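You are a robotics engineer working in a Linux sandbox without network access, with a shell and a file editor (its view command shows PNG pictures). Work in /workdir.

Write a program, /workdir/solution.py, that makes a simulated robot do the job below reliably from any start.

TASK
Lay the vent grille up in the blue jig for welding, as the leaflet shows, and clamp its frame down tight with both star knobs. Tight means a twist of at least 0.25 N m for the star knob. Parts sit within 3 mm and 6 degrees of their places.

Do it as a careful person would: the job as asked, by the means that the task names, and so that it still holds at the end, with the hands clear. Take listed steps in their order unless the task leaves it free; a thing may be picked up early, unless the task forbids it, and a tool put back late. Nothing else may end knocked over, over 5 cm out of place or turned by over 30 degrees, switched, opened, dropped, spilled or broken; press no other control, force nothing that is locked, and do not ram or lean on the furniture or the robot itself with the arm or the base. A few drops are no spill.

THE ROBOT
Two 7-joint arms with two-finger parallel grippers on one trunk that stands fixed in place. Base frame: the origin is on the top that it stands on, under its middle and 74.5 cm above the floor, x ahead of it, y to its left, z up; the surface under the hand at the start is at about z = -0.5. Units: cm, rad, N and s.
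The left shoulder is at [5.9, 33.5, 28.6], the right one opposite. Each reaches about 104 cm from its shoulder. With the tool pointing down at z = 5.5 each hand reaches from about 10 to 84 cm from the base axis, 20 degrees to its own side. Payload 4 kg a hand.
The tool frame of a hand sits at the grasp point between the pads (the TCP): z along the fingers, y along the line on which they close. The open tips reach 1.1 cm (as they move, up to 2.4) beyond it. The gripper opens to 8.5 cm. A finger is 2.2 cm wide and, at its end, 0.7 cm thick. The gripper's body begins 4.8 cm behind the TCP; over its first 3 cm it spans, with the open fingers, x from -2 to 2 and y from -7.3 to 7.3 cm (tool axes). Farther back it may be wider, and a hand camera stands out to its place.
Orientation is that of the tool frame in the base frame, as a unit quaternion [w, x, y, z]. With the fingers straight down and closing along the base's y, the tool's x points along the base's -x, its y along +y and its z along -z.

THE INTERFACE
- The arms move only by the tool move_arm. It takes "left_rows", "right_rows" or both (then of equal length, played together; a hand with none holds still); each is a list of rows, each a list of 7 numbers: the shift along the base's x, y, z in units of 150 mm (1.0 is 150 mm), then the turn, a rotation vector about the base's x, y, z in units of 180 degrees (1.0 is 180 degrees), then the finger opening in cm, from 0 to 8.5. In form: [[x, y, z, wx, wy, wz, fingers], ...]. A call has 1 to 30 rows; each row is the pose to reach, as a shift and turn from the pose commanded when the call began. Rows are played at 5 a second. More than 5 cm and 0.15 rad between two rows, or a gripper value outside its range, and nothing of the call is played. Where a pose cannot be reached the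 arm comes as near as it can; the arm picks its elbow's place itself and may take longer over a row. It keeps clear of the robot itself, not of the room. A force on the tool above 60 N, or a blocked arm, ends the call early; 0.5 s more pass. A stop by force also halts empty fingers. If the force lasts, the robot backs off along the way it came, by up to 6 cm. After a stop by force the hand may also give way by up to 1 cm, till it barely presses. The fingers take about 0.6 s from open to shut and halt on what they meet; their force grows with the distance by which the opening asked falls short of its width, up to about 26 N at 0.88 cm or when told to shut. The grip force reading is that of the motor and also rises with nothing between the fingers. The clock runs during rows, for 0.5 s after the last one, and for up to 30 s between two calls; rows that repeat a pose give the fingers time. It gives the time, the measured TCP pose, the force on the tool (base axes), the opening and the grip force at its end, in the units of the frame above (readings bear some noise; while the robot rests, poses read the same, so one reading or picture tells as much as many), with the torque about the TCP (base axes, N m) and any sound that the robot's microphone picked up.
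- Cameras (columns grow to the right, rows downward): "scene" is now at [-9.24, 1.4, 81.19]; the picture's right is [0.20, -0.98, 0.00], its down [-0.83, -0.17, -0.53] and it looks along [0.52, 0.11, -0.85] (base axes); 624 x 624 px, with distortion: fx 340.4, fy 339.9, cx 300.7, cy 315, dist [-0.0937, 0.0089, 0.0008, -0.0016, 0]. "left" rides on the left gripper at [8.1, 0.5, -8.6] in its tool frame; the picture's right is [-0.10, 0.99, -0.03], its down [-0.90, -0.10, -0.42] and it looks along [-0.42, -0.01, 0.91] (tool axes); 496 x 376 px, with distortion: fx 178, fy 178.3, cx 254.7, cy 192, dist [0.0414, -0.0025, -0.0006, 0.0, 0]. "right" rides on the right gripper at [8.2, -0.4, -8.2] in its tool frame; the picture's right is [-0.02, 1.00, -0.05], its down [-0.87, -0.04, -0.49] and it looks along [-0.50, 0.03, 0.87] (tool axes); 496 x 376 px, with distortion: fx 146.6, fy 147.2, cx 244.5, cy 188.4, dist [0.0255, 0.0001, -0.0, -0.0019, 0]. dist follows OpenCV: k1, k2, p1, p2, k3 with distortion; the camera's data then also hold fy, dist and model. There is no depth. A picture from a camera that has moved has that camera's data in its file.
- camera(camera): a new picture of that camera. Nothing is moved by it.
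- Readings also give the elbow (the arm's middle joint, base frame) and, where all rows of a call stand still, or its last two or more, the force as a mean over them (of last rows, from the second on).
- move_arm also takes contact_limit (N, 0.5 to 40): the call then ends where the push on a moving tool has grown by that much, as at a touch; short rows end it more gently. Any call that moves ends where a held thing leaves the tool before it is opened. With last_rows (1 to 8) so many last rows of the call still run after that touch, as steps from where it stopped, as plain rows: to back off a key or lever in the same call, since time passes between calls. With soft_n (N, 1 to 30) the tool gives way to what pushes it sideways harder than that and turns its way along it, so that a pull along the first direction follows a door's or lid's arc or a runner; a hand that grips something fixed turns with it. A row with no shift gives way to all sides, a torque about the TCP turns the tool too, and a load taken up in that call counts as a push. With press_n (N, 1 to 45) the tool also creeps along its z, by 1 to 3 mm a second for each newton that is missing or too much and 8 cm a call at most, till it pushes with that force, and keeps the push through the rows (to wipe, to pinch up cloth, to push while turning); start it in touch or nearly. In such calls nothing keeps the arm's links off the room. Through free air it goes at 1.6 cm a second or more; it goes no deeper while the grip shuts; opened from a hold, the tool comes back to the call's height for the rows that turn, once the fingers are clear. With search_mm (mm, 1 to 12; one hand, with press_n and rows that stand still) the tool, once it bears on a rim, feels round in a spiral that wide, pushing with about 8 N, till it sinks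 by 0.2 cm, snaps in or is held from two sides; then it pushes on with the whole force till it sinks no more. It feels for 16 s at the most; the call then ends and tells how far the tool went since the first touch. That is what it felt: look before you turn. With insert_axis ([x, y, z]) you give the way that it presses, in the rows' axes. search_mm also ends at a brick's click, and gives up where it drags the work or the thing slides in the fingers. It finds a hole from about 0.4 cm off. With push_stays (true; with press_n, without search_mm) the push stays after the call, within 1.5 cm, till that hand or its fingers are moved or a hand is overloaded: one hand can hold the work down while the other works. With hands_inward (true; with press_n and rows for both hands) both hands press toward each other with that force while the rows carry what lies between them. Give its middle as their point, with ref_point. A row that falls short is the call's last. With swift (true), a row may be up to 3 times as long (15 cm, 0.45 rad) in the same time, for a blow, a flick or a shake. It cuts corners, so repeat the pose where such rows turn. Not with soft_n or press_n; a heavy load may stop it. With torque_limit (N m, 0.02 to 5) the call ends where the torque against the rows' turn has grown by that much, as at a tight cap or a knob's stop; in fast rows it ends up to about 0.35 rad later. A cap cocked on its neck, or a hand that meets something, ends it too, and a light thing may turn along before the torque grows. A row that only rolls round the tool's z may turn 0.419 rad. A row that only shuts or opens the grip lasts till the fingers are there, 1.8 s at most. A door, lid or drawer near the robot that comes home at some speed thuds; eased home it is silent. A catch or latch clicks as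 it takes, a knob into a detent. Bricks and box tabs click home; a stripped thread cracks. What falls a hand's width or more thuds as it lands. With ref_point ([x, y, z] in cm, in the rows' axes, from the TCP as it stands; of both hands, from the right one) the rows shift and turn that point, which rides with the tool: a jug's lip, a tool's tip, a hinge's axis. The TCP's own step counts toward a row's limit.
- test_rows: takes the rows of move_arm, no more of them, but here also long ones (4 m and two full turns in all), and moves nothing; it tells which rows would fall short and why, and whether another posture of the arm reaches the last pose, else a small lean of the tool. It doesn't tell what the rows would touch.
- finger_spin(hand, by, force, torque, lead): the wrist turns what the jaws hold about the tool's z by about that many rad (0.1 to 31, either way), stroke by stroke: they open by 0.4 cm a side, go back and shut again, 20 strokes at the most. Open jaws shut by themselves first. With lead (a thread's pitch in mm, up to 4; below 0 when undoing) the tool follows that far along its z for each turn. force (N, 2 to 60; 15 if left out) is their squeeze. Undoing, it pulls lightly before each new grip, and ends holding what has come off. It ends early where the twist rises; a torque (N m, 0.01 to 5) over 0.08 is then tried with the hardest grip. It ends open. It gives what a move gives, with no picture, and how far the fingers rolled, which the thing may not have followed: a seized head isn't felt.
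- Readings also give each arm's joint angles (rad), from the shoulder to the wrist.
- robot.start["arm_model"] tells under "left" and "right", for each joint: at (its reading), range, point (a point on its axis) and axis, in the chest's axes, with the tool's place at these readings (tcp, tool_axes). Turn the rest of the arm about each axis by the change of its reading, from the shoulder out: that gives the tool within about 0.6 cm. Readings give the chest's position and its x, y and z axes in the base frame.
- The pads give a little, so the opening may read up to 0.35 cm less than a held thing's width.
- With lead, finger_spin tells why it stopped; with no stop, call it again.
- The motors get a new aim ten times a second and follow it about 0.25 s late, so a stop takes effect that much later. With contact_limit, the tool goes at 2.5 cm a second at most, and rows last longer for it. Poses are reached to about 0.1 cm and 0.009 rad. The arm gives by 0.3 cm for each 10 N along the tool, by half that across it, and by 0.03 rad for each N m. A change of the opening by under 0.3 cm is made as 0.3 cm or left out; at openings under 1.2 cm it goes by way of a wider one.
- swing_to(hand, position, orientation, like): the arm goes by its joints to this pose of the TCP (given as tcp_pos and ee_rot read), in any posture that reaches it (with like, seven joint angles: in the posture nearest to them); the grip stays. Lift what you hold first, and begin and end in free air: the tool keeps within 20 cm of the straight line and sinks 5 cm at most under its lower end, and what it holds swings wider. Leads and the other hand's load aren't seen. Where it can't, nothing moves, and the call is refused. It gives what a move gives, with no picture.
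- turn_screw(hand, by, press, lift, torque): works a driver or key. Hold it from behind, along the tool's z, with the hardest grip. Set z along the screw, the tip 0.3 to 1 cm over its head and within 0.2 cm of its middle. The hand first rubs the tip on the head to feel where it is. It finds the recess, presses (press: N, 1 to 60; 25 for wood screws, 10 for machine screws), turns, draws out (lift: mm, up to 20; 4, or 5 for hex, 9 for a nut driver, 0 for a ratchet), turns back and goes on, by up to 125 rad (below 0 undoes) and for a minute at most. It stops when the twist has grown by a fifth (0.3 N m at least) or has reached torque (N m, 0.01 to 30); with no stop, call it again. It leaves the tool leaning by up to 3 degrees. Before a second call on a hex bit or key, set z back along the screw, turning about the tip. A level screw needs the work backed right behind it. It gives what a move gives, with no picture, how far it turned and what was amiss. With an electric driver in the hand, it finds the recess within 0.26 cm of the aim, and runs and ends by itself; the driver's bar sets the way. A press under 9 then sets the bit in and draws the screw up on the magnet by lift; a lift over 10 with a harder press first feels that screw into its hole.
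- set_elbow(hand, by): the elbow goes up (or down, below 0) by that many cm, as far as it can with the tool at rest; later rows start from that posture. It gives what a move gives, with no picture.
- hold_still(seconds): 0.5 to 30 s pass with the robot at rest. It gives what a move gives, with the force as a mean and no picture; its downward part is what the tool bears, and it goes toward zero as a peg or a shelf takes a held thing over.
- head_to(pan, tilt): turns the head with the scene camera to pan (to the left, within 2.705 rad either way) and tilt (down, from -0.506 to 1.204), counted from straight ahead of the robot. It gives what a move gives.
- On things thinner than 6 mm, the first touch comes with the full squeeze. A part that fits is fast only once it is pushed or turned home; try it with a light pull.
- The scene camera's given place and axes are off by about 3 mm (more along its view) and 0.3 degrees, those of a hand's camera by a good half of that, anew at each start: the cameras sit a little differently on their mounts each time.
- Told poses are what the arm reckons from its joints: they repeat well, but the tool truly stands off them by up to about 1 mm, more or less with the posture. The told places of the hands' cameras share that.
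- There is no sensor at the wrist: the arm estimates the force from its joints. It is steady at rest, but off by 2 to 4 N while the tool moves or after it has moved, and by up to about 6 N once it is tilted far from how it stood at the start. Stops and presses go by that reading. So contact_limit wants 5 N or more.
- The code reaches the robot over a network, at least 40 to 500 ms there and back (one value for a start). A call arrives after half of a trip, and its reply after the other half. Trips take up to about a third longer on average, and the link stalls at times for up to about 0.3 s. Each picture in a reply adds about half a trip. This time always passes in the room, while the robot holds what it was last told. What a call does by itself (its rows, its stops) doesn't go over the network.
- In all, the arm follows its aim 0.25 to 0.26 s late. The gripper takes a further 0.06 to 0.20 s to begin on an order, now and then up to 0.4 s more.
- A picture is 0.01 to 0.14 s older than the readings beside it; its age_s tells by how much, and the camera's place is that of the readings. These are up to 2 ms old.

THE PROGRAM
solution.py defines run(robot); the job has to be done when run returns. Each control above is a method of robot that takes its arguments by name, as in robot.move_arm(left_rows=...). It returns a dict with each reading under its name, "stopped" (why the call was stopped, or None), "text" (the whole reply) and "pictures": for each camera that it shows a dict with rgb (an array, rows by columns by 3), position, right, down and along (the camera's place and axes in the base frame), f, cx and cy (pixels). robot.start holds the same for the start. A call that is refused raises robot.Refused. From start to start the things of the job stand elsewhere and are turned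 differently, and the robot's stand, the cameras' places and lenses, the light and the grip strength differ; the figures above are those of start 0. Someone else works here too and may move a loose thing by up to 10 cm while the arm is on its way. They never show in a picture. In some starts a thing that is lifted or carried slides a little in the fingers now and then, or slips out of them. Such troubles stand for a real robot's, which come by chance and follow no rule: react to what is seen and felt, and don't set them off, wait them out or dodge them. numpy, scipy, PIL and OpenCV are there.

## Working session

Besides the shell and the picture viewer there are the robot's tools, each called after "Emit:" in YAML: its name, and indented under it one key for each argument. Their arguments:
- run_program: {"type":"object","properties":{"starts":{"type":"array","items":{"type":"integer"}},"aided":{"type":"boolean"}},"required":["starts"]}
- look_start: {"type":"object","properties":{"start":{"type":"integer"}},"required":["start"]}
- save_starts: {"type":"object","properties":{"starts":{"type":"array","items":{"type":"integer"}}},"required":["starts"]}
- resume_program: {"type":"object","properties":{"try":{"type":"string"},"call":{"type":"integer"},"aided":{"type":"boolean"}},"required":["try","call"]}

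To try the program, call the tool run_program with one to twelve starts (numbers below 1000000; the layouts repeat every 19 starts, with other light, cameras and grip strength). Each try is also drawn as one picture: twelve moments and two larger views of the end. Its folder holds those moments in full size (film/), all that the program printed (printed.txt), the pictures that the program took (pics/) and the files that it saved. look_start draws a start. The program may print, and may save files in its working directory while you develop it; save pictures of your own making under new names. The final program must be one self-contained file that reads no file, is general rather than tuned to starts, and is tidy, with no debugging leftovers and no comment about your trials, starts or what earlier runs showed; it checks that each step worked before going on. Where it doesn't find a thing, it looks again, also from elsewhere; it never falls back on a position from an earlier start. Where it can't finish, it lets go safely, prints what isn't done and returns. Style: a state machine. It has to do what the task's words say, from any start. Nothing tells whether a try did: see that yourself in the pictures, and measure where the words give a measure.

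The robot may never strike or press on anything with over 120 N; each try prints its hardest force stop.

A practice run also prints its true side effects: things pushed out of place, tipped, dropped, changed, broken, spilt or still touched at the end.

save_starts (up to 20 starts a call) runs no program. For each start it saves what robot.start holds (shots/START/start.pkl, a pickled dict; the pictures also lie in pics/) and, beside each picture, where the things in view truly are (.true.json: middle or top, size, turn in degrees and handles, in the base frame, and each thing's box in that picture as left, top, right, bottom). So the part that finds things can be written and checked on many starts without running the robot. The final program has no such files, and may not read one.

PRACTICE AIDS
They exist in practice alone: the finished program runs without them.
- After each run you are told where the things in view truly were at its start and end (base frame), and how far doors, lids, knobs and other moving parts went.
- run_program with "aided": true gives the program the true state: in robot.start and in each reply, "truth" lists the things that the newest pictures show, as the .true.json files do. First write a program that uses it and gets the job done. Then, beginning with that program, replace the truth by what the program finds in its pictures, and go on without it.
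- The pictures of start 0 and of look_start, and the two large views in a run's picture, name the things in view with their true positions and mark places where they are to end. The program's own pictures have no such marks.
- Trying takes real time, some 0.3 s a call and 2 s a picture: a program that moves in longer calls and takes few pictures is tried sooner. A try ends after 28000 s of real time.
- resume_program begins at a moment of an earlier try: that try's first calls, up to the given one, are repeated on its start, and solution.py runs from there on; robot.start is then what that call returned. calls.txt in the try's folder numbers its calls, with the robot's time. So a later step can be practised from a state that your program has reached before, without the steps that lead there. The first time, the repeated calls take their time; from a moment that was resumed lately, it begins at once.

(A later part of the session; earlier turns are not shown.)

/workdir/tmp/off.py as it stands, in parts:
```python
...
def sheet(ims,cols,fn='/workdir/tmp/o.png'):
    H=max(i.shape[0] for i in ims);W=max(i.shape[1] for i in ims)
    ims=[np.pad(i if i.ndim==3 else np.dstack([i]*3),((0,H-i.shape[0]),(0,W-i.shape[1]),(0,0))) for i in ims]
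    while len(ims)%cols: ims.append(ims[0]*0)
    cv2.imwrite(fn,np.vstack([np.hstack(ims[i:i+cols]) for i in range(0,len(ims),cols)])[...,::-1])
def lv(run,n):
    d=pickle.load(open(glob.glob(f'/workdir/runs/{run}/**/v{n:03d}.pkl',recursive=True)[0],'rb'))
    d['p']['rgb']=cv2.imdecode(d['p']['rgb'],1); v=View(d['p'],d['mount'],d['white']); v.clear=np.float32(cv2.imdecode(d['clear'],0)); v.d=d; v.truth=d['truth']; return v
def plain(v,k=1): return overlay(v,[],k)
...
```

```bash
cd /workdir && cat src/30_arm.py src/35_vision.py
```

```text
# ---------------------------------------------------------------- one arm

def tool_pose(xyz, heading, pitch=0.0):
    """Fingers down, the camera toward the heading; pitch leans the wrist that way."""
    return pose(xyz, heading) @ motion(turn=(0, pitch, 0)) @ np.diag([1.0, -1, -1, 1])


def tip_reach(opening):
    """How far the fingertips stand out beyond the TCP: the fingers swing on links."""
    return 2.4 - 5.3 * (1 - np.sqrt(1 - ((opening / 2 - 0.5) / 5.7) ** 2))


def finger_points(opening):
    """Points on the fingers in the tool frame."""
    y, z = opening / 2, tip_reach(opening)
    profile = [(0, 0), (0.38, 0), (0.75, 0), (0, 0.7), (1.25, 0.7), (0, 1.6), (1.6, 1.6), (0, 2.8), (2.1, 2.8), (3.0, 4.3)]
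    return np.array([(x, side * (y + out), z - up) for side in (1, -1) for x in np.linspace(-1.1, 1.1, 6)
                     for out, up in profile])


def hand_balls(opening):
    """Knuckles, body and camera as balls (x, y, z, radius) in the tool frame."""
    y = 4.1 + 0.15 * opening
    knuckles = [(x, side * y, -7.0, 2.1) for x in (-0.8, 0.8) for side in (1, -1)]
    return np.array(knuckles + [(0, 0, -8.0, 3.2), (0, 0, -12.0, 4.2), (-3.0, 0, -10.3, 3.2), (8.3, 0, -10.0, 2.8),
                                (5.0, 2.0, -15.5, 3.5), (5.0, -2.0, -15.5, 3.5), (0, 0, -17.0, 4.3),
                                (0, 0, -21.0, 4.3), (0, 0, -26.0, 4.8)])


def finger_hulls(opening):
    """Corners of convex bodies in the tool frame that take in what the hand hides from its camera."""
    y, z = opening / 2, tip_reach(opening)
    pad = [(1.15, y, z + 0.1), (1.15, y + 0.8, z + 0.1), (1.15, y + 1.35, z - 0.8), (1.15, y, z - 4), (1.15, y + 1.5, z - 4)]
    links = [(1.4, y + 0.1, z - 3.7), (1.4, y + 3.0, z - 4.1), (1.9, y + 0.1, z - 4.8), (1.9, 0.7, -7.5), (1.9, 6.5, -8.5),
             (1.4, 5.5 + 0.22 * opening, -6.5)]
    palm = [(2.0, 3.8, -5.6), (2.0, -3.8, -5.6), (3.8, 3.8, -9.0), (3.8, -3.8, -9.0)]
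    return [np.vstack([np.array(hull) * (1, side, 1), np.array(hull) * (-1, side, 1)])
            for hull in (pad, links, palm) for side in (1, -1)]


def carried(T, balls):
    """Balls that ride with one or many frames."""
    centres = balls[:, :3] @ np.swapaxes(T[..., :3, :3], -1, -2) + T[..., None, :3, 3]
    return np.concatenate([centres, balls[:, 3:] + 0 * centres[..., :1]], -1)


class Linkage:
    """Forward and inverse kinematics from the robot's own arm model."""

    def __init__(self, model, chest):
        self.limits = np.array(model['range'])
        axes, points = np.array(model['axis'], float), np.array(model['point']) + chest
        tool = pose(np.array(model['tcp']) + chest)
        tool[:3, :3] = np.array(model['tool_axes']).T
        self.axes, self.points = unit(axes), points
        frames = self.frames(-np.array(model['at']))
        self.axes = np.array([T[:3, :3] @ a for T, a in zip(frames, self.axes)])
        self.points = np.array([apply(T, p) for T, p in zip(frames, points)])
        self.tool = frames[6] @ tool
        self.base = self.points[0, :2]

    def frames(self, q):
        out, T = [], np.eye(4)
        for axis, point, angle in zip(self.axes, self.points, np.transpose(q)):
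            K, angle = np.cross(np.eye(3), axis), angle[..., None, None]
            step = np.eye(4) + 0 * angle
            step[..., :3, :3] += np.sin(angle) * K + (1 - np.cos(angle)) * (K @ K)
            step[..., :3, 3] = point - step[..., :3, :3] @ point
            T = T @ step
            out.append(T)
        return out

    def forward(self, q):
        """The tool's pose and the places of shoulder, elbow and wrist, for one or many postures."""
        frames = self.frames(q)
        joints = [frames[i][..., :3, :] @ np.r_[self.points[i], 1] for i in (1, 3, 5)]
        return frames[6] @ self.tool, np.stack(joints, -2)

    def inverse(self, T, spare=0.015):
        """Joint angles for a pose with the elbow straight up, or None."""
        shoulder, elbow, wrist = self.points[[1, 3, 5]]
        upper, fore, aside = elbow[2] - shoulder[2], wrist[2] - elbow[2], wrist[1] - self.base[1]
        x, y, z = apply(T, (0, 0, wrist[2] - self.tool[2, 3])) - (*self.base, shoulder[2])
        out = np.sqrt(max(x * x + y * y - aside ** 2, 1e-6))
        cosine = (out ** 2 + z ** 2 - upper ** 2 - fore ** 2) / (2 * upper * fore)
        if not -1 < cosine < np.cos(0.3):
            return None
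        q1, q4 = np.arctan2(y, x) - np.arctan2(aside, out), np.arccos(cosine)
        q2 = np.arctan2(out, z) - np.arctan2(fore * np.sin(q4), upper + fore * cosine)
        M = ((pose(yaw=q1) @ motion(turn=(0, q2 + q4, 0)))[:3, :3].T @ T[:3, :3] @ self.tool[:3, :3].T)
        q5 = wrapped(np.arctan2(M[1, 2], M[0, 2]), np.pi) if abs(M[1, 2]) > 0.01 else 0.0
        M = pose(yaw=-q5)[:3, :3] @ M
        q = np.array([q1, q2, 0, q4, q5, np.arctan2(M[0, 2], M[2, 2]), np.arctan2(M[1, 0], M[1, 1])])
        q[::2] *= np.sign(self.axes[::2, 2])
        spare = np.r_[[spare] * 6, 0.12]
        return q if np.all((q > self.limits[:, 0] + spare) & (q < self.limits[:, 1] - spare)) else None


class Arm:
    """The moves of one arm, in absolute poses."""

    def __init__(self, robot, side):
        self.robot, self.side = robot, side
        self.linkage = Linkage(robot.start['arm_model'][side], np.array(robot.start['chest position']))
        self.read(robot.start)
        self.aim, self.fingers = self.T, min(self.opening, 8.5)
        self.load = np.zeros((0, 4))

    def links(self, q):
        """Upper arm and forearm as balls."""
        share = np.linspace(0, 2, 17)
        centres = np.maximum(0, 1 - np.abs(share[:, None] - (0, 1, 2))) @ self.linkage.forward(q)[1]
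        radii = np.interp(share, (0, 0.3, 0.7, 1, 1.4, 1.7, 2), (7, 5.2, 5.2, 7, 4.8, 4.6, 5.3))
        return np.concatenate([centres, radii[:, None] + 0 * centres[..., :1]], -1)

    def read(self, reply):
        w, x, y, z = reply[self.side + '_ee_rot']
        self.T = pose(reply[self.side + '_tcp_pos'])
        self.T[:3, :3] = Rotation.from_quat([x, y, z, w]).as_matrix()
        self.q = np.array(reply[self.side + '_joint angles'])
        self.opening = reply[self.side + '_opening']
        self.force = np.array(reply[self.side + '_wrist_force'])
        self.reply = reply

    def play(self, poses, fingers=None, **options):
        """Plays the poses as rows. Gives why the call stopped early, or None."""
        self.fingers = self.fingers if fingers is None else float(np.clip(fingers, 0, 8.5))
        rows = [np.r_[(T - self.aim)[:3, 3] / 15, turn_between(self.aim, T) / np.pi, self.fingers].tolist()
                for T in poses]
        self.read(self.robot.move_arm(**{self.side + '_rows': rows}, **options))
        short = norm((self.T - poses[-1])[:3, 3]) > 1.0 or norm(turn_between(self.T, poses[-1])) > 0.06
        self.aim = self.T if self.reply['stopped'] or short else poses[-1]
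        return self.reply['stopped'] or ('fell short' if short else None)

    def line(self, T, fingers=None, step=2.0, **options):
        shift, turn = (T - self.aim)[:3, 3], turn_between(self.aim, T)
        n = int(np.clip(np.ceil(max(norm(shift) / step, norm(turn) / 0.1)), 1, 30))
        return self.play([moved(self.aim, shift * k / n, turn * k / n) for k in range(1, n + 1)], fingers, **options)

    def grip(self, fingers):
        if abs(fingers - self.fingers) > 0.05:
            self.play([self.aim], fingers)

    def swing(self, q, T):
        x, y, z, w = Rotation.from_matrix(T[:3, :3]).as_quat().tolist()
        self.read(self.robot.swing_to(hand=self.side, position=T[:3, 3].tolist(), orientation=[w, x, y, z],
                                      like=q.tolist()))
        self.aim = self.T if self.reply['stopped'] else T
        return self.reply['stopped']


# ---------------------------------------------------------------- seeing

# Each hue as a mix of red, green and blue that is 0 on grey.
HUES = {'red': (1, -1.4, 0.4), 'gold': (-0.5, 1.5, -1), 'wood': (1, 0, -1), 'blue': (-1, 0, 1)}
BALL = unit(np.array([p for p in itertools.product((-1, 0, 1), repeat=3) if any(p)], float))


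def ramp(value, low, high):
    return np.clip((value - low) / (high - low), 0, 1)


def grid(frame, x, y, step):
    """Points of a frame's xy plane; rows run along its x."""
    u, v = np.meshgrid(np.arange(x[0], x[1] + step / 2, step), np.arange(y[0], y[1] + step / 2, step))
    return apply(frame, np.dstack([u, v, 0 * u]))


def sample(image, pixels):
    flat = np.float32(pixels).reshape(len(pixels), -1, 2)
    values = cv2.remap(image, flat, None, cv2.INTER_LINEAR, borderMode=cv2.BORDER_REPLICATE)
    return values.reshape(pixels.shape[:-1] + image.shape[2:])


class View:
    """One picture, with the place of its camera and the pixels that the robot itself hides."""

    def __init__(self, picture, mount=np.eye(4), white=(1, 1, 1)):
        u, _, vt = np.linalg.svd(np.transpose([picture['right'], picture['down'], picture['along']]))
        self.told = pose(picture['position']) @ axes(*(u @ vt).T)
        self.T = self.told @ mount
        self.focal = np.float32([picture['f'], picture.get('fy', picture['f'])])
        self.centre = np.float32([picture['cx'], picture['cy']])
        self.dist = np.float32(picture.get('dist', np.zeros(5)))
        self.rgb = np.float32(picture['rgb'] / np.array(white))
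        self.clear = np.pad(np.ones(np.array(self.rgb.shape[:2]) - 4, np.float32), 2)
        self.fields = {}

    def pixels(self, local):
        x, y = np.moveaxis(local[..., :2] / np.maximum(local[..., 2:], 1e-3), -1, 0)
        k1, k2, p1, p2, k3 = self.dist
        r = np.minimum(x * x + y * y, 1.4 * norm(self.centre / self.focal) ** 2)
        g = 1 + r * (k1 + r * (k2 + r * k3)) + np.clip(2 * (p1 * y + p2 * x), -0.1, 0.1)
        return (np.stack([x * g + p2 * r, y * g + p1 * r], -1) * self.focal + self.centre).clip(-5000, 5000)

    def project(self, points):
        return self.pixels(apply(inv(self.T), points))

    def cover(self, corners, mask=None):
        """Blanks the pixels of a convex body."""
        local = apply(inv(self.T), corners)
        pixels = self.pixels(local[local[:, 2] > 0.2 * norm(local)])
        if len(pixels) > 2:
            cv2.fillConvexPoly(self.clear if mask is None else mask, cv2.convexHull(np.int32(pixels.round())), 0)

    def hue(self, colour, rgb=None):
        rgb = cv2.GaussianBlur(self.rgb, (0, 0), 0.7) if rgb is None else rgb
        return rgb @ np.float32(HUES[colour]) / (rgb.mean(-1) + 8)

    def likeness(self, colour):
        """How much each pixel has the colour, from 0 to 1."""
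        red, gold, warm = self.hue('red'), self.hue('gold'), self.hue('wood')
        if colour == 'red':
            return ramp(red, 0.17, 0.35)
        if colour in ('gold', 'wood'):
            return (ramp(gold, 0.1, 0.28) if colour == 'gold' else ramp(warm, 0.15, 0.3)) * ramp(red - gold, 0.25, 0.1)
        grey = ramp(np.maximum(np.abs(warm), np.abs(red)), 0.32, 0.16)
        if colour == 'steel':
            return grey
        light = cv2.GaussianBlur(self.rgb.mean(2), (0, 0), 0.7)
        around = cv2.GaussianBlur(light * self.clear, (0, 0), 25) / (cv2.GaussianBlur(self.clear, (0, 0), 25) + 1e-3)
        return grey * ramp(light / (around + 1), 1.05, 0.7)

    def field(self, colour, blur):
        """The colour's likeness, its edges as vectors at twice their angle, and whether the pixel is clear."""
        if colour not in self.fields:
            soft = cv2.GaussianBlur(self.rgb, (0, 0), 0.7)
            level = cv2.GaussianBlur(soft.mean(2), (0, 0), 5)[..., None] + 15
            dy, dx = np.gradient(soft, axis=(0, 1)) / level
            edges = cv2.GaussianBlur(np.dstack([(dx * dx - dy * dy).sum(2), 2 * (dx * dy).sum(2)]), (0, 0), 0.6)
            edges /= norm(edges)[..., None] + 0.07 ** 2 + 0.2 * cv2.dilate(norm(edges), np.ones((5, 5)))[..., None]
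            like = cv2.dilate(self.likeness(colour) * self.clear, np.ones((3, 3)))
            self.fields[colour] = np.dstack([like, edges * (like * self.clear)[..., None]])
        return np.dstack([cv2.GaussianBlur(self.fields[colour], (0, 0), blur), self.clear])

    def read(self, image, points):
        """An image's values at points of the room, and whether those are in sight."""
        pixels = self.project(points)
        return sample(image, pixels), sample(self.clear, pixels) > 0.99

    def outline(self, shape, T, creases, hiders):
        """Which of the shape's edge points show when it lies at T in the camera's frame."""
        eye, pixels = inv(T)[:3, 3], self.pixels(apply(T, shape.points))
        toward = unit(eye - shape.points)
        first, second = (shape.face1 * toward).sum(1), (shape.face2 * toward).sum(1)
        shown = first * second < 0
        if creases:
            shown |= (np.minimum(first, second) > 0) & ((shape.face1 * shape.face2).sum(1) < 0.8)
        k = np.flatnonzero(shown & (sample(self.clear, pixels) > 0.99))
        beside = shape.points[k] + 0.03 * (shape.face1[k] + shape.face2[k])
        hidden = np.zeros(len(k), bool)
        for solid in shape.solids:
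            hidden |= solid.hides(eye, beside, -0.01)
        for solid in hiders:
            hidden |= solid.hides(self.T[:3, 3], apply(self.T @ T, beside), -0.1)
        return k[~hidden]

    def edges(self, shape, colour, placing, x, span, hiders):
        """Across each edge point that shows: its pixels' change with x, and how much of an edge each offset has."""
        T = placing(x, self)
        k = self.outline(shape, T, colour not in HUES, hiders)
        offsets = np.arange(-span - 3, span + 3.1, 0.5)
        if not len(k):
            return np.zeros((0, len(x))), np.zeros((0, len(offsets) - 12))
        points = shape.points[k]
        pixels = self.pixels(apply(T, points))
        along = unit(self.pixels(apply(T, points + 0.01 * shape.tangents[k])) - pixels)
        across = along[:, ::-1] * (-1, 1)
        outward = self.pixels(apply(T, points + 0.01 * (shape.face1[k] + shape.face2[k]))) - pixels
        across *= np.where((outward * across).sum(1) < 0, -1, 1)[:, None]
        slopes = [((self.pixels(apply(placing(x + 0.01 * step, self), points)) - pixels) * across).sum(1) / 0.01
                  for step in np.eye(len(x))]
        line = pixels[:, None] + across[:, None] * offsets[:, None]
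        rgb = np.mean([sample(self.rgb, line + step * along[:, None]) for step in (-1.5, -0.5, 0.5, 1.5)], 0)
        if colour in HUES:
            rise = -2 * ndimage.gaussian_filter1d(self.hue(colour, rgb), 2, 1, order=1)
            rise *= np.where((colour == 'blue') & (points[:, 2] > 0.01), -1, 1)[:, None]
            strength = np.maximum(rise, 0) / 0.05
        else:
            level = ndimage.gaussian_filter1d(rgb.mean(-1), 12, 1) + 15
            strength = 2 * norm(ndimage.gaussian_filter1d(rgb, 1.5, 1, order=1)) / level / 0.07
        strength *= ndimage.minimum_filter1d(sample(self.clear, line), 5, 1)
        return np.transpose(slopes), (strength ** 1.5 / (1 + strength ** 1.5))[:, 6:-6]


def likeliest(slopes, evidence, x, share):
    """The step from x, of about share in each number, that puts the edge points on most evidence."""
    rows, middle = np.arange(len(slopes)), evidence.shape[1] // 2

    def ranked(steps, table):
        columns = np.clip(np.rint(2 * steps @ slopes.T).astype(int) + middle, 0, 2 * middle)
        return steps[np.argsort(0.3 * ((x + steps) ** 2).sum(1) - table[rows, columns].sum(1))]

    table = np.pad(evidence[:, 1:-1], ((0, 0), (1, 1)))
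    wide = np.maximum(table, ndimage.gaussian_filter1d(ndimage.maximum_filter1d(table, 1 + middle // 8, 1), 1 + middle / 16, 1))
    tries = np.random.default_rng(0).normal(size=(4000, len(x))) * np.linspace(0, 1.5, 4000)[:, None] ** 0.3 * share
    ways = np.linalg.eigh(slopes.T @ slopes)[1].T[::-1]
    scan = np.sinh(np.linspace(-2.5, 2.5, 61))[:, None] / 6
    ends = []
    for step in [tries[0], *ranked(tries, wide)[:7]]:
        for reach, which in ((2.5, wide), (1.0, wide), (2.5, table), (0.4, table)):
            for way in ways:
                step = ranked(step + scan * way * reach * share, which)[0]
        ends.append(step)
    return ranked(np.array(ends), table)[0]


def match(shape, colour, views, placing, count, hiders=()):
    """Fits count numbers, each of about 1 at most, so that the shape, put by placing(numbers, view) into
    each camera's frame, lies on the pictures' edges. Also gives the share of edge points that found an
    edge, and what is left of each number's doubt."""
    x, span = np.zeros(count), 0
    for share in (0, 1.0, 0.4, 0, 0):
        found = [view.edges(shape, colour, placing, x, span if share else 4, hiders) for view in views]
        slopes, evidence = (np.vstack(part) for part in zip(*found))
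        if len(slopes) < 12:
            return x, 0.0, np.ones(count)
        if not span:
            span = int(np.clip(2.5 * np.percentile(norm(slopes), 90), 4, 50))
        elif share:
            x = x + likeliest(slopes, evidence, x, share)
        else:
            peak = 3 + (evidence[:, 3:-3] * np.exp(-(np.arange(-5, 6) / 9) ** 2)
                        * (evidence == ndimage.maximum_filter1d(evidence, 3, 1))[:, 3:-3]).argmax(1)
            before, height, after = (evidence[np.arange(len(peak)), peak + i] for i in (-1, 0, 1))
            offset = (peak - 8 + (before - after) / np.minimum(before - 2 * height + after, -1e-6) / 2) / 2
            trust, step = ramp(height, 0.15, 0.5) * (height >= np.maximum(before, after)), np.zeros(count)
            for _ in range(6):
                weight = trust / (1 + ((offset - slopes @ step) / 0.9) ** 2) ** 2
                normal = slopes.T * weight @ slopes + np.eye(count)
                step = np.linalg.solve(normal, slopes.T @ (weight * offset) - x)
            x = x + step
    return x, np.mean(trust * (np.abs(offset - slopes @ step) < 1.2)), np.sqrt(np.diag(inv(normal)))
```

```bash
cd /workdir && cat src/40_room.py src/45_search.py src/50_station.py
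```

```text
# ---------------------------------------------------------------- the room

BENCH = (-42.0, 36.0), (-60.0, 60.0)


class Room:
    """What the arms keep clear of, and ways between it. Its frame lies on the bench under the jig's middle."""

    def __init__(self, arms, frame, leaflet):
        self.arms, self.frame, self.level = arms, frame, frame[2, 3]
        self.headroom = 6.0
        self.random = np.random.default_rng(0)
        (_, back), (right, left) = BENCH
        foot, leaflet_right, leaflet_left = leaflet
        self.leaflet = Prism([(foot, 0), (back, 0), (back, 31), (foot + 7, 31)], leaflet_right, leaflet_left, frame @ SIDEWAYS)
        self.trunk = [Prism([(-4.5, 10), (3, 10), (-6, 50), (-6, 72), (-14, 72), (-14, 50)], -3.2, 3.2, SIDEWAYS),
                      box((-15, 8.7), 3.2, (-2, 11.3)), Prism(polygon(6.0, 12), -2, 7), box((-17, -2), 9, (70, 90))]
        for arm in arms:
            self.trunk += [Prism(polygon(5.2, 12, *arm.linkage.base), -2, 20), box(5, 5, (-2, 1.5), pose((*arm.linkage.base, 0))),
                           Prism(polygon(6.5, 12, *arm.linkage.base), 20, 34)]
        self.fixed = self.trunk + [self.leaflet, box((back, 300), 300, 300, frame), box(300, (left, 300), 300, frame),
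                                   box((-25, back), (-300, right - 2), 22, frame)]

    def spare(self, arm, q, opening, extra=np.zeros((0, 4)), others=True):
        """The least gap of an arm, its hand and extra balls on the tool to the room, over one or many postures."""
        T = arm.linkage.forward(q)[0]
        links, hand = arm.links(q)[..., 5:, :], carried(T, np.vstack([hand_balls(opening), extra]))
        balls = np.concatenate([links, hand], -2).reshape(-1, 4)
        gap = clearance(balls, self.fixed)
        for other in self.arms:
            if others and other is not arm:
                theirs = np.vstack([other.links(other.q), carried(other.T, np.vstack([hand_balls(8.5), (0, 0, -2, 6)]))])
                gaps = norm(balls[:, None, :3] - theirs[:, :3]) - balls[:, 3:] - theirs[:, 3]
                gap = min(gap, gaps.min() - 1.0)
        return gap

    def route(self, arm, goal):
        """Postures that lead the arm and its load to the goal, high over the loose things, or None."""
        tips = [(0, side * (arm.opening / 2 + 0.6), tip_reach(arm.opening) - 1.2, 1.2) for side in (1, -1)]
        extra = np.vstack([tips, arm.load])

        def gaps(q):
            T = arm.linkage.forward(q)[0]
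            balls = carried(T, np.vstack([hand_balls(arm.opening), extra]))
            return np.array([self.spare(arm, q, arm.opening, extra), (balls[..., 2] - balls[..., 3]).min() - self.level])

        def free(i, j):
            share = np.linspace(0, 1, 3 + int(np.abs(nodes[j] - nodes[i]) @ (30, 30, 20, 25, 15, 15, 8)))[:, None]
            postures = nodes[i] + share * (nodes[j] - nodes[i])
            middle = postures[np.minimum(norm(postures - nodes[0]), norm(postures - nodes[1])) > 0.3]
            return np.all(gaps(postures) >= least) and (not len(middle) or np.all(gaps(middle) >= wanted))

        wanted = np.array([1.2, self.headroom])
        least = np.minimum(wanted, np.minimum(gaps(arm.q), gaps(goal)) - 0.15)
        nodes, known = [arm.q, goal], {}
        for count in (2, 12, 40, 100):
            nodes += [q for q in self.vias(arm, goal, count - len(nodes)) if np.all(gaps(q) > wanted + 0.5)]
            cost = norm((np.array(nodes)[:, None] - nodes) * (2, 2, 2, 2, 2, 1, 0.6)) + 0.3
            while True:
                for edge in (edge for edge, ok in known.items() if not ok):
                    cost[edge] = cost[edge[::-1]] = 0
                before = dijkstra(cost, indices=1, return_predecessors=True)[1]
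                if before[0] < 0:
                    break
                path = [0]
                while path[-1] != 1:
                    path.append(before[path[-1]])
                if all(known.get(edge) or known.setdefault(edge, free(*edge)) for edge in zip(path, path[1:])):
                    return [nodes[i] for i in path[1:]]
        return None

    def vias(self, arm, goal, count):
        """Random upright postures around the way to the goal."""
        ends = arm.linkage.forward(np.array([arm.q, goal]))[1][:, 2] - (0, 0, 31)
        for _ in range(count * 2):
            place = ends[0] + (ends[1] - ends[0]) * np.clip(self.random.uniform(-0.2, 1.2), 0, 1)
            place += self.random.uniform((-1, -1, 0), (1, 1, 1)) * self.random.uniform(4, 12 + count / 2)
            q = arm.linkage.inverse(tool_pose(place, self.random.uniform(-np.pi, np.pi)))
            if q is not None:
                if self.random.random() < 0.6:
                    q[6] = np.interp(self.random.uniform(-0.4, 1.4), (0, 1), (arm.q[6], goal[6]))
                yield q

    def go(self, arm, T):
        """Swings the arm to a pose in free air."""
        goal = arm.linkage.inverse(T)
        route = None if goal is None else self.route(arm, goal)
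        if route is None:
            raise Trouble('no free way for the %s arm' % arm.side)
        for end in route:
            start = arm.q
            pieces = int(np.ceil(np.max(np.abs(end - start) / (0.8, 0.6, 1, 0.7, 1.2, 0.9, 3.2)) + 1e-6))
            for k in range(1, pieces + 1):
                q = start + (end - start) * k / pieces
                stopped = arm.swing(q, T if end is goal and k == pieces else arm.linkage.forward(q)[0])
                if stopped:
                    raise Trouble('the %s arm was stopped on its way: %s' % (arm.side, stopped))

    def park(self, arm):
        """Folds the arm up high over its own base, out of the other's way and of the head's view."""
        for angle in (75, 50, 25, 0):
            q = np.array([np.sign(arm.linkage.base[1] * arm.linkage.axes[0, 2]) * angle * DEG, -0.3, 0, 1.55, 0, np.pi - 1.25, 0])
            if self.spare(arm, q, 8.5, others=False) > 3:
                break
        if np.abs(q - arm.q)[:6].max() > 0.15:
            self.go(arm, arm.linkage.forward(q)[0])


# ---------------------------------------------------------------- searching

class Relief:
    """The heights of the known things over the bench."""

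    STEP = 0.1

    def __init__(self, frame, solids):
        self.level = frame[2, 3]
        self.to_cells = inv(scaled(frame @ pose((BENCH[0][0], BENCH[1][0], 0)), self.STEP))
        heights = np.full([int(np.ptp(span) / self.STEP) for span in BENCH[::-1]], self.level, np.float32)
        for solid in sorted(solids, key=lambda solid: solid.corners[:, 2].max()):
            corners = np.int32(np.round(apply(self.to_cells, solid.corners)[:, :2]))
            cv2.fillConvexPoly(heights, cv2.convexHull(corners), solid.corners[:, 2].max())
        self.grown = {0: heights}

    def above(self, points, margin=0):
        """How high the points are over the highest thing within the margin."""
        if margin not in self.grown:
            size = 2 * round(margin / self.STEP) + 1
            self.grown[margin] = cv2.dilate(self.grown[0], cv2.getStructuringElement(cv2.MORPH_ELLIPSE, (size, size)))
        heights = self.grown[margin]
        x, y = np.moveaxis(np.rint(apply(self.to_cells, points)[..., :2]).astype(int), -1, 0)
        return points[..., 2] - heights[y.clip(0, len(heights) - 1), x.clip(0, heights.shape[1] - 1)]


def merit(kind, poses, views, fields, relief):
    """How well the pictures bear out a part at each of many poses."""
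    shape = kind.shape
    pick = np.random.default_rng(0).choice(len(shape.points), 120, p=shape.shares / shape.shares.sum())
    points, tangents, face1, face2 = (np.float32(a[pick]) for a in (shape.points, shape.tangents, shape.face1, shape.face2))
    sharp = ((face1 * face2).sum(1) < 0.8) * (0.5 if kind.colour == 'steel' else 0.15)
    sums = np.zeros((4, len(poses), len(points)), np.float32)
    for view, field in zip(views, fields):
        T = np.float32(inv(view.T) @ poses)
        turn, shift = T[:, :3, :3].transpose(0, 2, 1), T[:, None, :3, 3]
        eyes = -(turn * shift).sum(2)
        first, second = (eyes @ face.T - (points * face).sum(1) for face in (face1, face2))
        local, along = points @ turn + shift, tangents @ turn
        like, cosine, sine, seen = np.moveaxis(sample(field, view.pixels(local)), -1, 0)
        dx, dy = (along[..., i] * local[..., 2] - local[..., i] * along[..., 2] for i in (0, 1))
        edge = (cosine * (dy * dy - dx * dx) - sine * 2 * dx * dy) / (dx * dx + dy * dy + 1e-6)
        shown = seen * np.where(first * second < 0, 1, (first > 0) * sharp)
        sums += seen * like, seen, shown * edge, shown
    like, seen, edge, shown = (sums / np.maximum(sums[1], 1)).mean(2)
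    sunk = ramp(-relief.above(points @ poses[:, :3, :3].transpose(0, 2, 1) + poses[:, None, :3, 3]), 0.2, 0.6).mean(1)
    return (0.3 * like / (seen + 0.02) + 0.7 * edge / (shown + 0.02)) * (0.4 + 0.6 * seen) - sunk


def seek(kind, views, relief, places, tumbled):
    """The likeliest poses of a part near some places, best first. Unless tumbled, it lies level at their height."""
    random = np.random.default_rng(0)
    sizes = [view.focal[0] / norm(view.T[:3, 3] - places[norm(places - view.T[:3, 3]).argmin()]) for view in views]

    def fields(blur):
        return [view.field(kind.colour, blur * size) for view, size in zip(views, sizes)]

    seen = np.array([sample(field, view.project(places)) for view, field in zip(views, fields(0.3 + kind.half[1] / 4))])
    odds = ((seen[..., 0] * seen[..., 3]).sum(0) / (seen[..., 3].sum(0) + 0.1)) ** 3 + 1e-9
    poses = np.array([pose(place, random.uniform(0, 2 * np.pi))
                      for place in random.choice(places, 20000 if tumbled else 5000, p=odds / odds.sum())])
    if tumbled:
        angles = random.uniform(-1, 1, (len(poses), 2)) * (min(2.5 / kind.half[0], 0.6), np.pi)
        poses[:, :3, :3] = poses[:, :3, :3] @ Rotation.from_euler('YX', angles).as_matrix()
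    steps = np.r_[1 + kind.half[0] / 6, 1, 1, 1 / np.sqrt((kind.half ** 2).sum() - kind.half ** 2)]
    steps *= (1, 1, tumbled, tumbled, tumbled, 1)
    scores = merit(kind, poses, views, fields(0.7), relief)
    for keep, brood, blur in ((600, 6, 0.6), (200, 12, 0.3), (60, 20, 0.15), (20, 30, 0.06)):
        poses, maps = poses[np.argsort(-scores)[:keep if tumbled else keep // 3]], fields(blur)
        for _ in range(6 if tumbled else 3):
            change = random.normal(size=(len(poses), brood, 6)) * (random.random((len(poses), brood, 6)) < 0.6)
            change *= steps * (blur + 0.05) * np.linspace(0, 3, brood)[:, None]
            moves = np.tile(np.eye(4), (len(poses), brood, 1, 1))
            moves[..., :3, :3] = Rotation.from_rotvec(change[..., 3:].reshape(-1, 3)).as_matrix().reshape(-1, brood, 3, 3)
            moves[..., :3, 3] = change[..., :3]
            young = poses[:, None] @ moves
            scores = merit(kind, young.reshape(-1, 4, 4), views, maps, relief).reshape(-1, brood)
            poses, scores = young[np.arange(len(young)), scores.argmax(1)], scores.max(1)
    order = np.argsort(-scores)
    return poses[order], scores[order]


def fit(kind, T, views, spread, hiders=()):
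    """Refines a part's pose within a spread of shifts and turns in its own axes. Gives it with support and doubt."""
    spread = np.array(spread, float)

    def placed(x):
        return T @ motion(x[:3] * spread[:3], x[3:] * spread[3:])

    x, support, doubt = match(kind.shape, kind.colour, views, lambda x, view: inv(view.T) @ placed(x), 6, hiders)
    return placed(x), support, doubt * spread


# ---------------------------------------------------------------- the work station

class Station:
    """The robot's arms and cameras, and the fixed things: jig, leaflet and room."""

    def __init__(self, robot):
        self.robot = robot
        self.arms = [Arm(robot, 'left'), Arm(robot, 'right')]
        self.mount = {camera: np.eye(4) for camera in ('scene', 'left', 'right')}
        self.white = {camera: np.ones(3) for camera in self.mount}
        self.jig = self.scale = self.room = self.jig_shape = None

    def other(self, arm):
        return self.arms[arm is self.arms[0]]

    def look(self, arm=None):
        """A new picture from an arm's camera or the head's."""
        camera = arm.side if arm else 'scene'
        view = View(self.robot.camera(camera=camera)['pictures'][camera], self.mount[camera], self.white[camera])
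        for each in self.arms:
            for hull in finger_hulls(each.opening):
                view.cover(apply(each.T, hull))
            balls = each.links(each.q)
            for *centre, radius in balls if each is arm else np.vstack([balls, carried(each.T, hand_balls(each.opening))]):
                view.cover(centre + radius * BALL)
        for solid in self.room.trunk if self.room else ():
            view.cover(solid.corners[solid.corners[:, 2] < 60])
        return view

    def bring(self, arm, T):
        """Takes an arm to a pose, with the other one out of the way."""
        self.room.park(self.other(arm))
        self.room.go(arm, T)

    def look_at(self, arms, target, distance, heading, pitch):
        """A hand's picture of a place, from as near to the given side as the room allows."""
        tries = itertools.product(arms, range(-180, 180, 15), range(-30, 31, 10), (0, 4, 9))
        for arm, turn, lean, more in sorted(tries, key=lambda t: arms.index(t[0]) * 60 + abs(t[1]) + 2 * abs(t[2] - pitch) + 3 * t[3]):
            T = tool_pose(target, heading + turn * DEG, lean * DEG) @ pose((-1, 0, -distance - more))
            q = arm.linkage.inverse(T)
            if q is not None and T[2, 3] > self.room.level + self.room.headroom + 3 and self.room.spare(arm, q, 8.5, others=False) > 2:
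                self.bring(arm, T)
                arm.grip(8.5)
                return self.look(arm)
        raise Trouble('no hand can get a look at that place')

    def balance(self, camera, views):
        """Takes the bench's grey as white for a camera."""
        bench = grid(self.room.frame, (-35, 22), (-55, 55), 1.0)
        beside = np.any(np.abs(apply(inv(self.jig), bench)[..., :2]) > PLATE + 3, -1)
        rgb = np.vstack([values[seen & beside] for values, seen in (view.read(view.rgb, bench) for view in views)])
        white = np.median((rgb + 1) / (rgb.mean(1, keepdims=True) + 1), 0)
        self.white[camera] *= white
        for view in views:
            view.rgb /= white

    def spot_jig(self, view):
        """Finds the blue plate and the leaflet behind it in a picture of the head's. Says whether it did."""
        points = grid(np.eye(4), (-5, 95), (-80, 80), 0.25)
        rgb, seen = view.read(cv2.GaussianBlur(view.rgb, (0, 0), 1), points)
        blue = np.log((rgb[..., 2] + 4) / (rgb[..., 0] + 4))
        mask = cv2.morphologyEx(np.uint8(blue > np.median(blue[seen]) + 0.25), cv2.MORPH_OPEN, np.ones((5, 5)))
        labels, count = ndimage.label(mask)
        if not count:
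            return False
        middle, sides, angle = cv2.minAreaRect(np.float32(points[labels == 1 + np.bincount(labels[labels > 0] - 1).argmax(), :2]))
        scales = (np.sort(sides) - 0.2) / PLATE / 2
        if np.any(np.abs(scales - 1) > 0.15) or abs(scales[0] - scales[1]) > 0.07:
            return False
        self.scale = scales[1]
        self.jig = pose((*middle, 0.4), wrapped((angle + 90 * (sides[0] > sides[1])) * DEG, np.pi))
        self.room = Room(self.arms, raised(self.jig, -PLATE_THICKNESS), self.spot_leaflet(view))
        return True

    def spot_leaflet(self, view):
        """The leaflet is a bright sheet that leans back behind the jig. Gives its foot and its two sides."""
        wide, high = np.linspace(-20, 20, 20), np.linspace(1, 28, 20)
        rims = [[(y, inset) for y in wide] + [(side * (21 - inset), z) for side in (1, -1) for z in high] for inset in (0.4, -0.4)]
        rims = np.array(rims) @ [(0, 1, 0), (0.24, 0, 0.97)]
        places = grid(np.eye(4), (19, 31), (-15, 20), 0.25).reshape(-1, 1, 1, 3)
        light, seen = view.read(np.log(view.rgb.mean(2) + 8), apply(raised(self.jig, -PLATE_THICKNESS), places + rims))
        foot, middle, _ = places[((light[:, 0] - light[:, 1]).clip(-0.3, 0.3) * seen.all(1)).sum(1).argmax()].ravel()
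        return foot - 0.3, middle - 21.3, middle + 21.3

    def calibrate(self, arm):
        """Looks at the empty jig from all sides. Sets the camera's mount; gives the jig's x, y, z, yaw and scale."""
        sides = [(20, 20, 10, 5), (110, -20, 14, 0), (200, -20, 9, -8), (290, 20, 9, -6), (335, 0, 19, 0)]
        home = np.arctan2(*(arm.linkage.base - self.jig[:2, 3])[::-1])
        views = [self.look_at([arm], apply(self.jig, (0, y, 0)), distance, home + heading * DEG, pitch)
                 for heading, pitch, distance, y in sides]
        self.balance(arm.side, views)
        shape = jig_shape(1.0)
        guess = np.r_[self.jig[:3, 3], yaw_of(self.jig), self.scale, np.zeros(6)]
        for doubt in (0.7, 0.2):
            spread = np.r_[np.array([1, 1, 1, 0.012, 0.02]) * doubt, 0.15, 0.15, 0.2, 0.003, 0.003, 0.003]

            def placing(x, view):
                p = guess + x * spread
                return inv(view.told @ motion(p[5:8], p[8:])) @ scaled(pose(p[:3], p[3]), p[4])

            x, support, _ = match(shape, 'blue', views, placing, 11)
            guess = guess + x * spread
        if support < 0.4:
            raise Trouble('the %s camera does not make out the jig' % arm.side)
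        self.mount[arm.side] = motion(guess[5:8], guess[8:])
        return guess[:5]

    def measure_jig(self):
        """Measures the jig with both hands, and sets the head's camera true by it."""
        *place, yaw, self.scale = np.mean([self.calibrate(arm) for arm in self.arms], 0)
        self.jig, self.jig_shape = pose(place, yaw), jig_shape(self.scale)
        for arm in self.arms:
            self.room.park(arm)
        view = self.look()
        self.balance('scene', [view])

        def mount(x):
            return motion(x[:3] * (0.3, 0.3, 0.5), x[3:] * 0.006)

        x, support, _ = match(self.jig_shape, 'blue', [view], lambda x, v: inv(v.told @ mount(x)) @ self.jig, 6)
        self.mount['scene'] = mount(x * (support > 0.2))
        view.T = view.told @ self.mount['scene']
        self.room = Room(self.arms, raised(self.jig, -PLATE_THICKNESS * self.scale), self.spot_leaflet(view))
        return view
```

```bash
cd /workdir && cat tmp/dbg.py tmp/off.py tmp/t.py; echo ------; cat tmp/exp3.py; echo -----; cat tmp/fake.py; ls runs runs/009_start0
```

```text
# ---- development only
import pickle, time
np.set_printoptions(precision=3, suppress=True, linewidth=200)
LOG = []
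_look, _match, _cal = Station.look, match, Station.calibrate
def look(self, arm=None):
    cam = self.robot.camera
    box_ = {}
    class P:
        def camera(s, camera): box_['r'] = cam(camera=camera); return box_['r']
    real, self.robot = self.robot, P()
    try: v = _look(self, arm)
    finally: self.robot = real
    name = arm.side if arm else 'scene'
    v.truth = box_['r'].get('truth'); v.n = len(LOG); LOG.append(1)
    p = dict(box_['r']['pictures'][name]); p['rgb'] = cv2.imencode('.png', p['rgb'])[1]
    pickle.dump(dict(p=p, cam=name, mount=self.mount[name], white=self.white[name], clear=cv2.imencode('.png', np.uint8(v.clear))[1], truth=v.truth,
                     jig=self.jig, scale=self.scale, tool=arm.T if arm else None, note=getattr(self, 'note', None)), open('v%03d.pkl' % v.n, 'wb'))
    return v
Station.look = look
def calibrate(self, arm):
    t = time.time(); r = _cal(self, arm); print('CAL', arm.side, r.round(4).tolist(), self.mount[arm.side][:3, 3], self.white[arm.side], round(time.time() - t)); return r
Station.calibrate = calibrate
import glob,json,pickle,sys,time
for f in sorted(glob.glob('/workdir/src/*.py')): exec(compile(open(f).read(),f,'exec'))
np.set_printoptions(precision=3,suppress=True,linewidth=200)
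def pic(fn):
    d=json.load(open(fn[:-4]+'.json')); d['rgb']=cv2.imread(fn)[:,:,::-1].copy(); return d
def overlay(v,items,k=2,gain=None):
    im=v.rgb*(gain or 110/np.median(v.rgb))*(0.6+0.4*v.clear[...,None])+(1-v.clear[...,None])*np.array([0,25,0])
    im=cv2.resize(np.clip(im,0,255).astype(np.uint8),None,fx=k,fy=k,interpolation=cv2.INTER_CUBIC)
    for shape,T,cr in items:
        i=v.outline(shape,inv(v.T)@T,cr,())
        for u in (v.project(apply(T,shape.points[i]))+.5)*k: im[int(u[1]),int(u[0])]=(0,255,255)
    return im
def sheet(ims,cols,fn='/workdir/tmp/o.png'):
    H=max(i.shape[0] for i in ims);W=max(i.shape[1] for i in ims)
    ims=[np.pad(i if i.ndim==3 else np.dstack([i]*3),((0,H-i.shape[0]),(0,W-i.shape[1]),(0,0))) for i in ims]
    while len(ims)%cols: ims.append(ims[0]*0)
    cv2.imwrite(fn,np.vstack([np.hstack(ims[i:i+cols]) for i in range(0,len(ims),cols)])[...,::-1])
def lv(run,n):
    d=pickle.load(open(glob.glob(f'/workdir/runs/{run}/**/v{n:03d}.pkl',recursive=True)[0],'rb'))
    d['p']['rgb']=cv2.imdecode(d['p']['rgb'],1); v=View(d['p'],d['mount'],d['white']); v.clear=np.float32(cv2.imdecode(d['clear'],0)); v.d=d; v.truth=d['truth']; return v
def plain(v,k=1): return overlay(v,[],k)
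NAMES=['long frame tube', 'short frame tube', 'long notched bar', 'short notched bar', 'gilt ring', 'clamp bar', 'star knob']
TN=dict(zip(['long tube','short tube','long bar','short bar','ring','clamp','knob'],NAMES))
def err(K,T,truth):
    ts=[t for t in truth if t['name']==TN[K.name]]
    if not ts: return None
    t=min(ts,key=lambda t:norm(T[:3,3]-t['centre']))
    return np.r_[T[:3,3]-t['centre'],wrapped(yaw_of(T)-t['yaw']*DEG,2*np.pi/K.turns)/DEG*(K.turns<9),np.arccos(np.clip(T[2,2],-1,1))/DEG,t['tilt']].round(2)
from off import *
for s in (0,4,9,12,14,16):
    run=f'009_start{s}'; v=lv(run,12); S=v.d['scale']; J=v.d['jig']; F=raised(J,-S); solids=[x.at(J) for x in jig_shape(S).solids]
    kinds=kit(S); hv=lv(run,13); parts=[]; t0=time.time(); out=[]
    for K in [rack_kind(S)]+kinds:
        for n in range(max(1,len(K.seats)+1)):
            rel=Relief(F,solids)
            if K.sort=='bar': pl=grid(raised(parts[0].T,1.6*S),(-3,3),(-10,10),.2); vs=[v,hv]
            else: pl=grid(raised(F,K.half[2]),(-40,34),(-58,58),.6); vs=[v]
            pl=pl.reshape(-1,3); pl=pl[rel.above(pl)>-.2]
            P,sc=seek(K,vs,rel,pl,False)
            if n==len(K.seats) and n: out.append(f'(next {sc[0]:.2f})'); continue
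            T,sup,d=fit(K,P[0],vs,(.3,.15,0,0,0,.2/K.half[0]))
            e=err(K,T,v.truth) if K.seats else np.zeros(6)
            out.append(f'{K.name[0]}{K.sort[:2]} {sc[0]:.2f}/{sup:.2f}'+(f' BAD{e[[0,1,3]]}' if norm(e[:3])>.45 or abs(e[3])>3+20*K.round else ''))
            parts.append(Part(K,T)); solids+=parts[-1].solids()
    print(s,round(time.time()-t0),' '.join(out))
    pickle.dump([(p.kind.name,p.T) for p in parts],open(f'parts{s}.pkl','wb'))
------


def run(robot):
    t0 = time.time()
    st = Station(robot); L, R = arms = st.arms
    print('spot', st.spot_jig(st.look()), st.jig[:3, 3], st.scale, st.room.leaflet.made_of[:3])
    robot.head_to(pan=float(np.arctan2(st.jig[1, 3], st.jig[0, 3] + 9)), tilt=1.05)
    v = st.measure_jig(); room, J, S = st.room, st.jig, st.scale
    print('jig', J[:3, 3], S, room.level, 'true', v.truth[0]['foot_top_z'], v.truth[0]['size'][0] / 29.1, st.mount['scene'][:3, 3], room.leaflet.made_of[:3], time.time() - t0)
    st.note = 'survey'; v = st.look()
    names = ['long frame tube', 'short frame tube', 'long notched bar', 'short notched bar', 'gilt ring', 'clamp bar', 'star knob']
    kinds = dict(zip(names, kit(S)))
    rng = np.random.default_rng(int(S * 1e4))
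    bars = [t for t in v.truth if 'notched' in t['name']]
    c = np.mean([t['centre'] for t in bars], 0); st.note = 'rack'
    for h, p in ((0, -20), (180, -20), (90, 0)): st.look_at([R, L], c, 15, (bars[0]['yaw'] + h) * DEG, p)
    todo = bars[::-1] + [t for t in v.truth if t['name'] == 'star knob'] + [t for t in v.truth if t['name'] == 'gilt ring'][-2:] + [t for t in v.truth if t['name'] == 'clamp bar'][:1] + v.truth[:2]
    for t in todo:
      try:
        K = kinds[t['name']]
        P = pose(t['centre'], t['yaw'] * DEG); w = 2 * K.half[1] if K.sort != 'knob' else 3.6 * S; op = min(8.5, w + 1.2); best = None
        tipz = dict(tube=-0.5, bar=-0.5, ring=0.0, clamp=-0.25, knob=-0.1)[K.sort]
        for a, k, pitch in itertools.product(arms, range(0, K.turns, 3 if K.turns == 24 else 1), (0, 15, -15, 25, -30)):
            cost = abs(pitch) / 10 + norm(P[:2, 3] - a.linkage.base) / 14
            if best and cost > best[0]: continue
            G = pose((0, 0, 0), 2 * np.pi * k / K.turns) @ tool_pose((0, 0, tipz + 1.1 * abs(np.sin(pitch * DEG))), 0, pitch * DEG) @ pose((0, 0, -tip_reach(w)))
            ok = lambda T: (lambda q: q is not None and room.spare(a, q, op, others=False) > 0.7)(a.linkage.inverse(T))
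            if ok(P @ G) and ok(raised(P @ G, 7)): best = cost, a, G
        if not best: print('no plan', t['name']); continue
        _, a, G = best; hov = raised(P @ G, 7)
        st.bring(a, hov); a.grip(op)
        if a.line(P @ G, contact_limit=10): a.line(hov); continue
        a.grip(0); a.line(hov)
        if abs(a.opening - w) > .3: print('missed'); a.grip(op); continue
        a.load = np.c_[apply(inv(G), [(x, 0, 0) for x in np.linspace(-1, 1, 9) * (K.half[0] - K.half[1])]), [max(K.half[1:])] * 9]
        way = (J - P)[:3, 3] * (1, 1, 0)
        for _ in range(30):
            D = moved(hov, way * rng.uniform(0, 1) + np.r_[rng.normal(size=2) * 4, 0], (0, 0, rng.uniform(-1, 1))); q = a.linkage.inverse(D)
            if q is not None and room.spare(a, q, 8, a.load) > 5: break
        else: D = hov; way = way * 0
        try:
            room.go(a, D)
            n = 5; v_ = unit(way) * rng.uniform(0, 1.5) / 15
            a.read(robot.move_arm(**{a.side + '_rows': [[*(v_ * (i + 1)), 0, 0, 0, 0 if i < 2 else op] for i in range(n)]})); a.aim = a.T; a.fingers = op
        except Trouble as e: print('natural', e)
        a.load = np.zeros((0, 4)); Q = a.T @ inv(G); c = np.r_[Q[:2, 3], room.level + 1.5]
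        st.note = ('drop', K.name, Q)
        vs = [st.look_at([a, st.other(a)], c, d, yaw_of(Q @ G) + h * DEG, p) for h, p, d in ((0, -20, 16), (90, 0, 11), (-90, 0, 11))]
        ts = [x for x in vs[0].truth if x['name'] == t['name']]
        print('DROP', vs[0].n, min(ts, key=lambda x: norm(np.array(x['centre']) - c)) if ts else None, c, round(yaw_of(Q) / DEG))
      except Trouble as e: print('TROUBLE', e)
    for a in arms: room.park(a)
    st.note = 'end'; st.look(); print(time.time() - t0)
-----
# kinematic stand-in for the robot, to catch errors offline
import pickle,sys,json,time
exec(open('/workdir/solution.py').read())
class Fake:
    class Refused(Exception): pass
    def __init__(s,n):
        s.start=pickle.load(open(f'/workdir/shots/{n}/start.pkl','rb')); s.r=dict(s.start); s.n=n
        s.truth=json.load(open(f'/workdir/shots/{n}/pics/000_scene.true.json'))['things']; s.calls=0
        s.arms={k:Arm(s,k) for k in('left','right')}
    def put(s,side,T,q=None):
        x,y,z,w=Rotation.from_matrix(T[:3,:3]).as_quat(); s.r=dict(s.r); s.calls+=1
        q=s.arms[side].linkage.inverse(T,0) if q is None else q
        s.r.update({side+'_tcp_pos':T[:3,3],side+'_ee_rot':[w,x,y,z]})
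        if q is not None: s.r[side+'_joint angles']=q
        s.arms[side].read(s.r); return s.r
    def swing_to(s,hand,position,orientation,like):
        T=pose(position); T[:3,:3]=Rotation.from_quat(np.roll(orientation,-1)).as_matrix(); return s.put(hand,T,like)
    def move_arm(s,left_rows=None,right_rows=None,**k):
        side='left' if left_rows else 'right'; r=np.array((left_rows or right_rows)[-1]); s.r[side+'_opening']=r[6]
        return s.put(side,moved(s.arms[side].T,r[:3]*15,r[3:6]*np.pi))
    def camera(s,camera): return dict(truth=s.truth,pictures=s.start['pictures'])
    def head_to(s,**k): return s.r
    def finger_spin(s,**k): return {**s.r,'text':''}
if __name__=='__main__':
    f=Fake(int(sys.argv[1])); t=time.time(); run(f); print(f.calls,time.time()-t)
runs:
002_start0
003_start1
005_start1
006_start1
007_start1
008_start1
009_start0
009_start12
009_start14
009_start16
009_start4
009_start9

runs/009_start0:
calls.txt
film
film.png
pics
printed.txt
solution.py
v000.pkl
v001.pkl
v002.pkl
v003.pkl
v004.pkl
v005.pkl
v006.pkl
v007.pkl
v008.pkl
v009.pkl
v010.pkl
v011.pkl
v012.pkl
v013.pkl
v014.pkl
v015.pkl
v016.pkl
v017.pkl
v018.pkl
v019.pkl
v020.pkl
v021.pkl
v022.pkl
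v023.pkl
v024.pkl
v025.pkl
v026.pkl
v027.pkl
v028.pkl
v029.pkl
v030.pkl
v031.pkl
v032.pkl
v033.pkl
v034.pkl
v035.pkl
v036.pkl
v037.pkl
v038.pkl
v039.pkl
v040.pkl
v041.pkl
v042.pkl
v043.pkl
v044.pkl
v045.pkl
v046.pkl
```

View /workdir/start0/pics/000_scene.png

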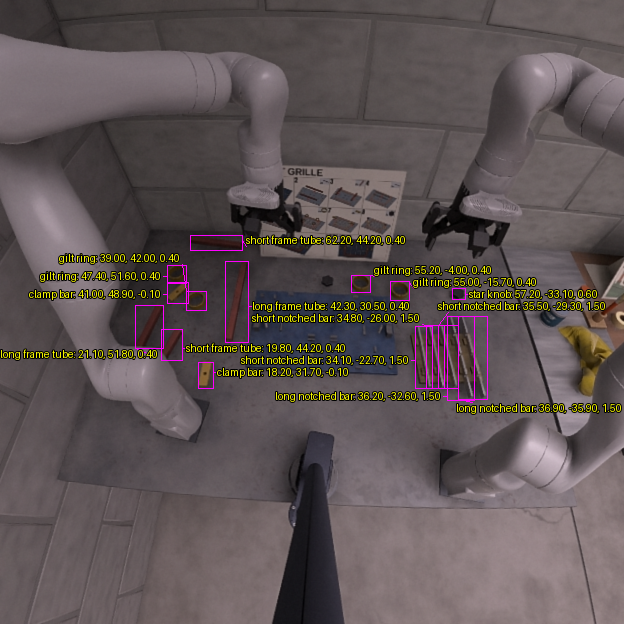

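```bash
cd /workdir/tmp && cat > t1.py <<'E'
from off import *
ims=[]
for s in (0,4,12):
    for n in (13,14,15): ims.append(plain(lv(f'009_start{s}',n)))
sheet(ims,3)
E
python3 t1.py
```

```text
(no output)
```

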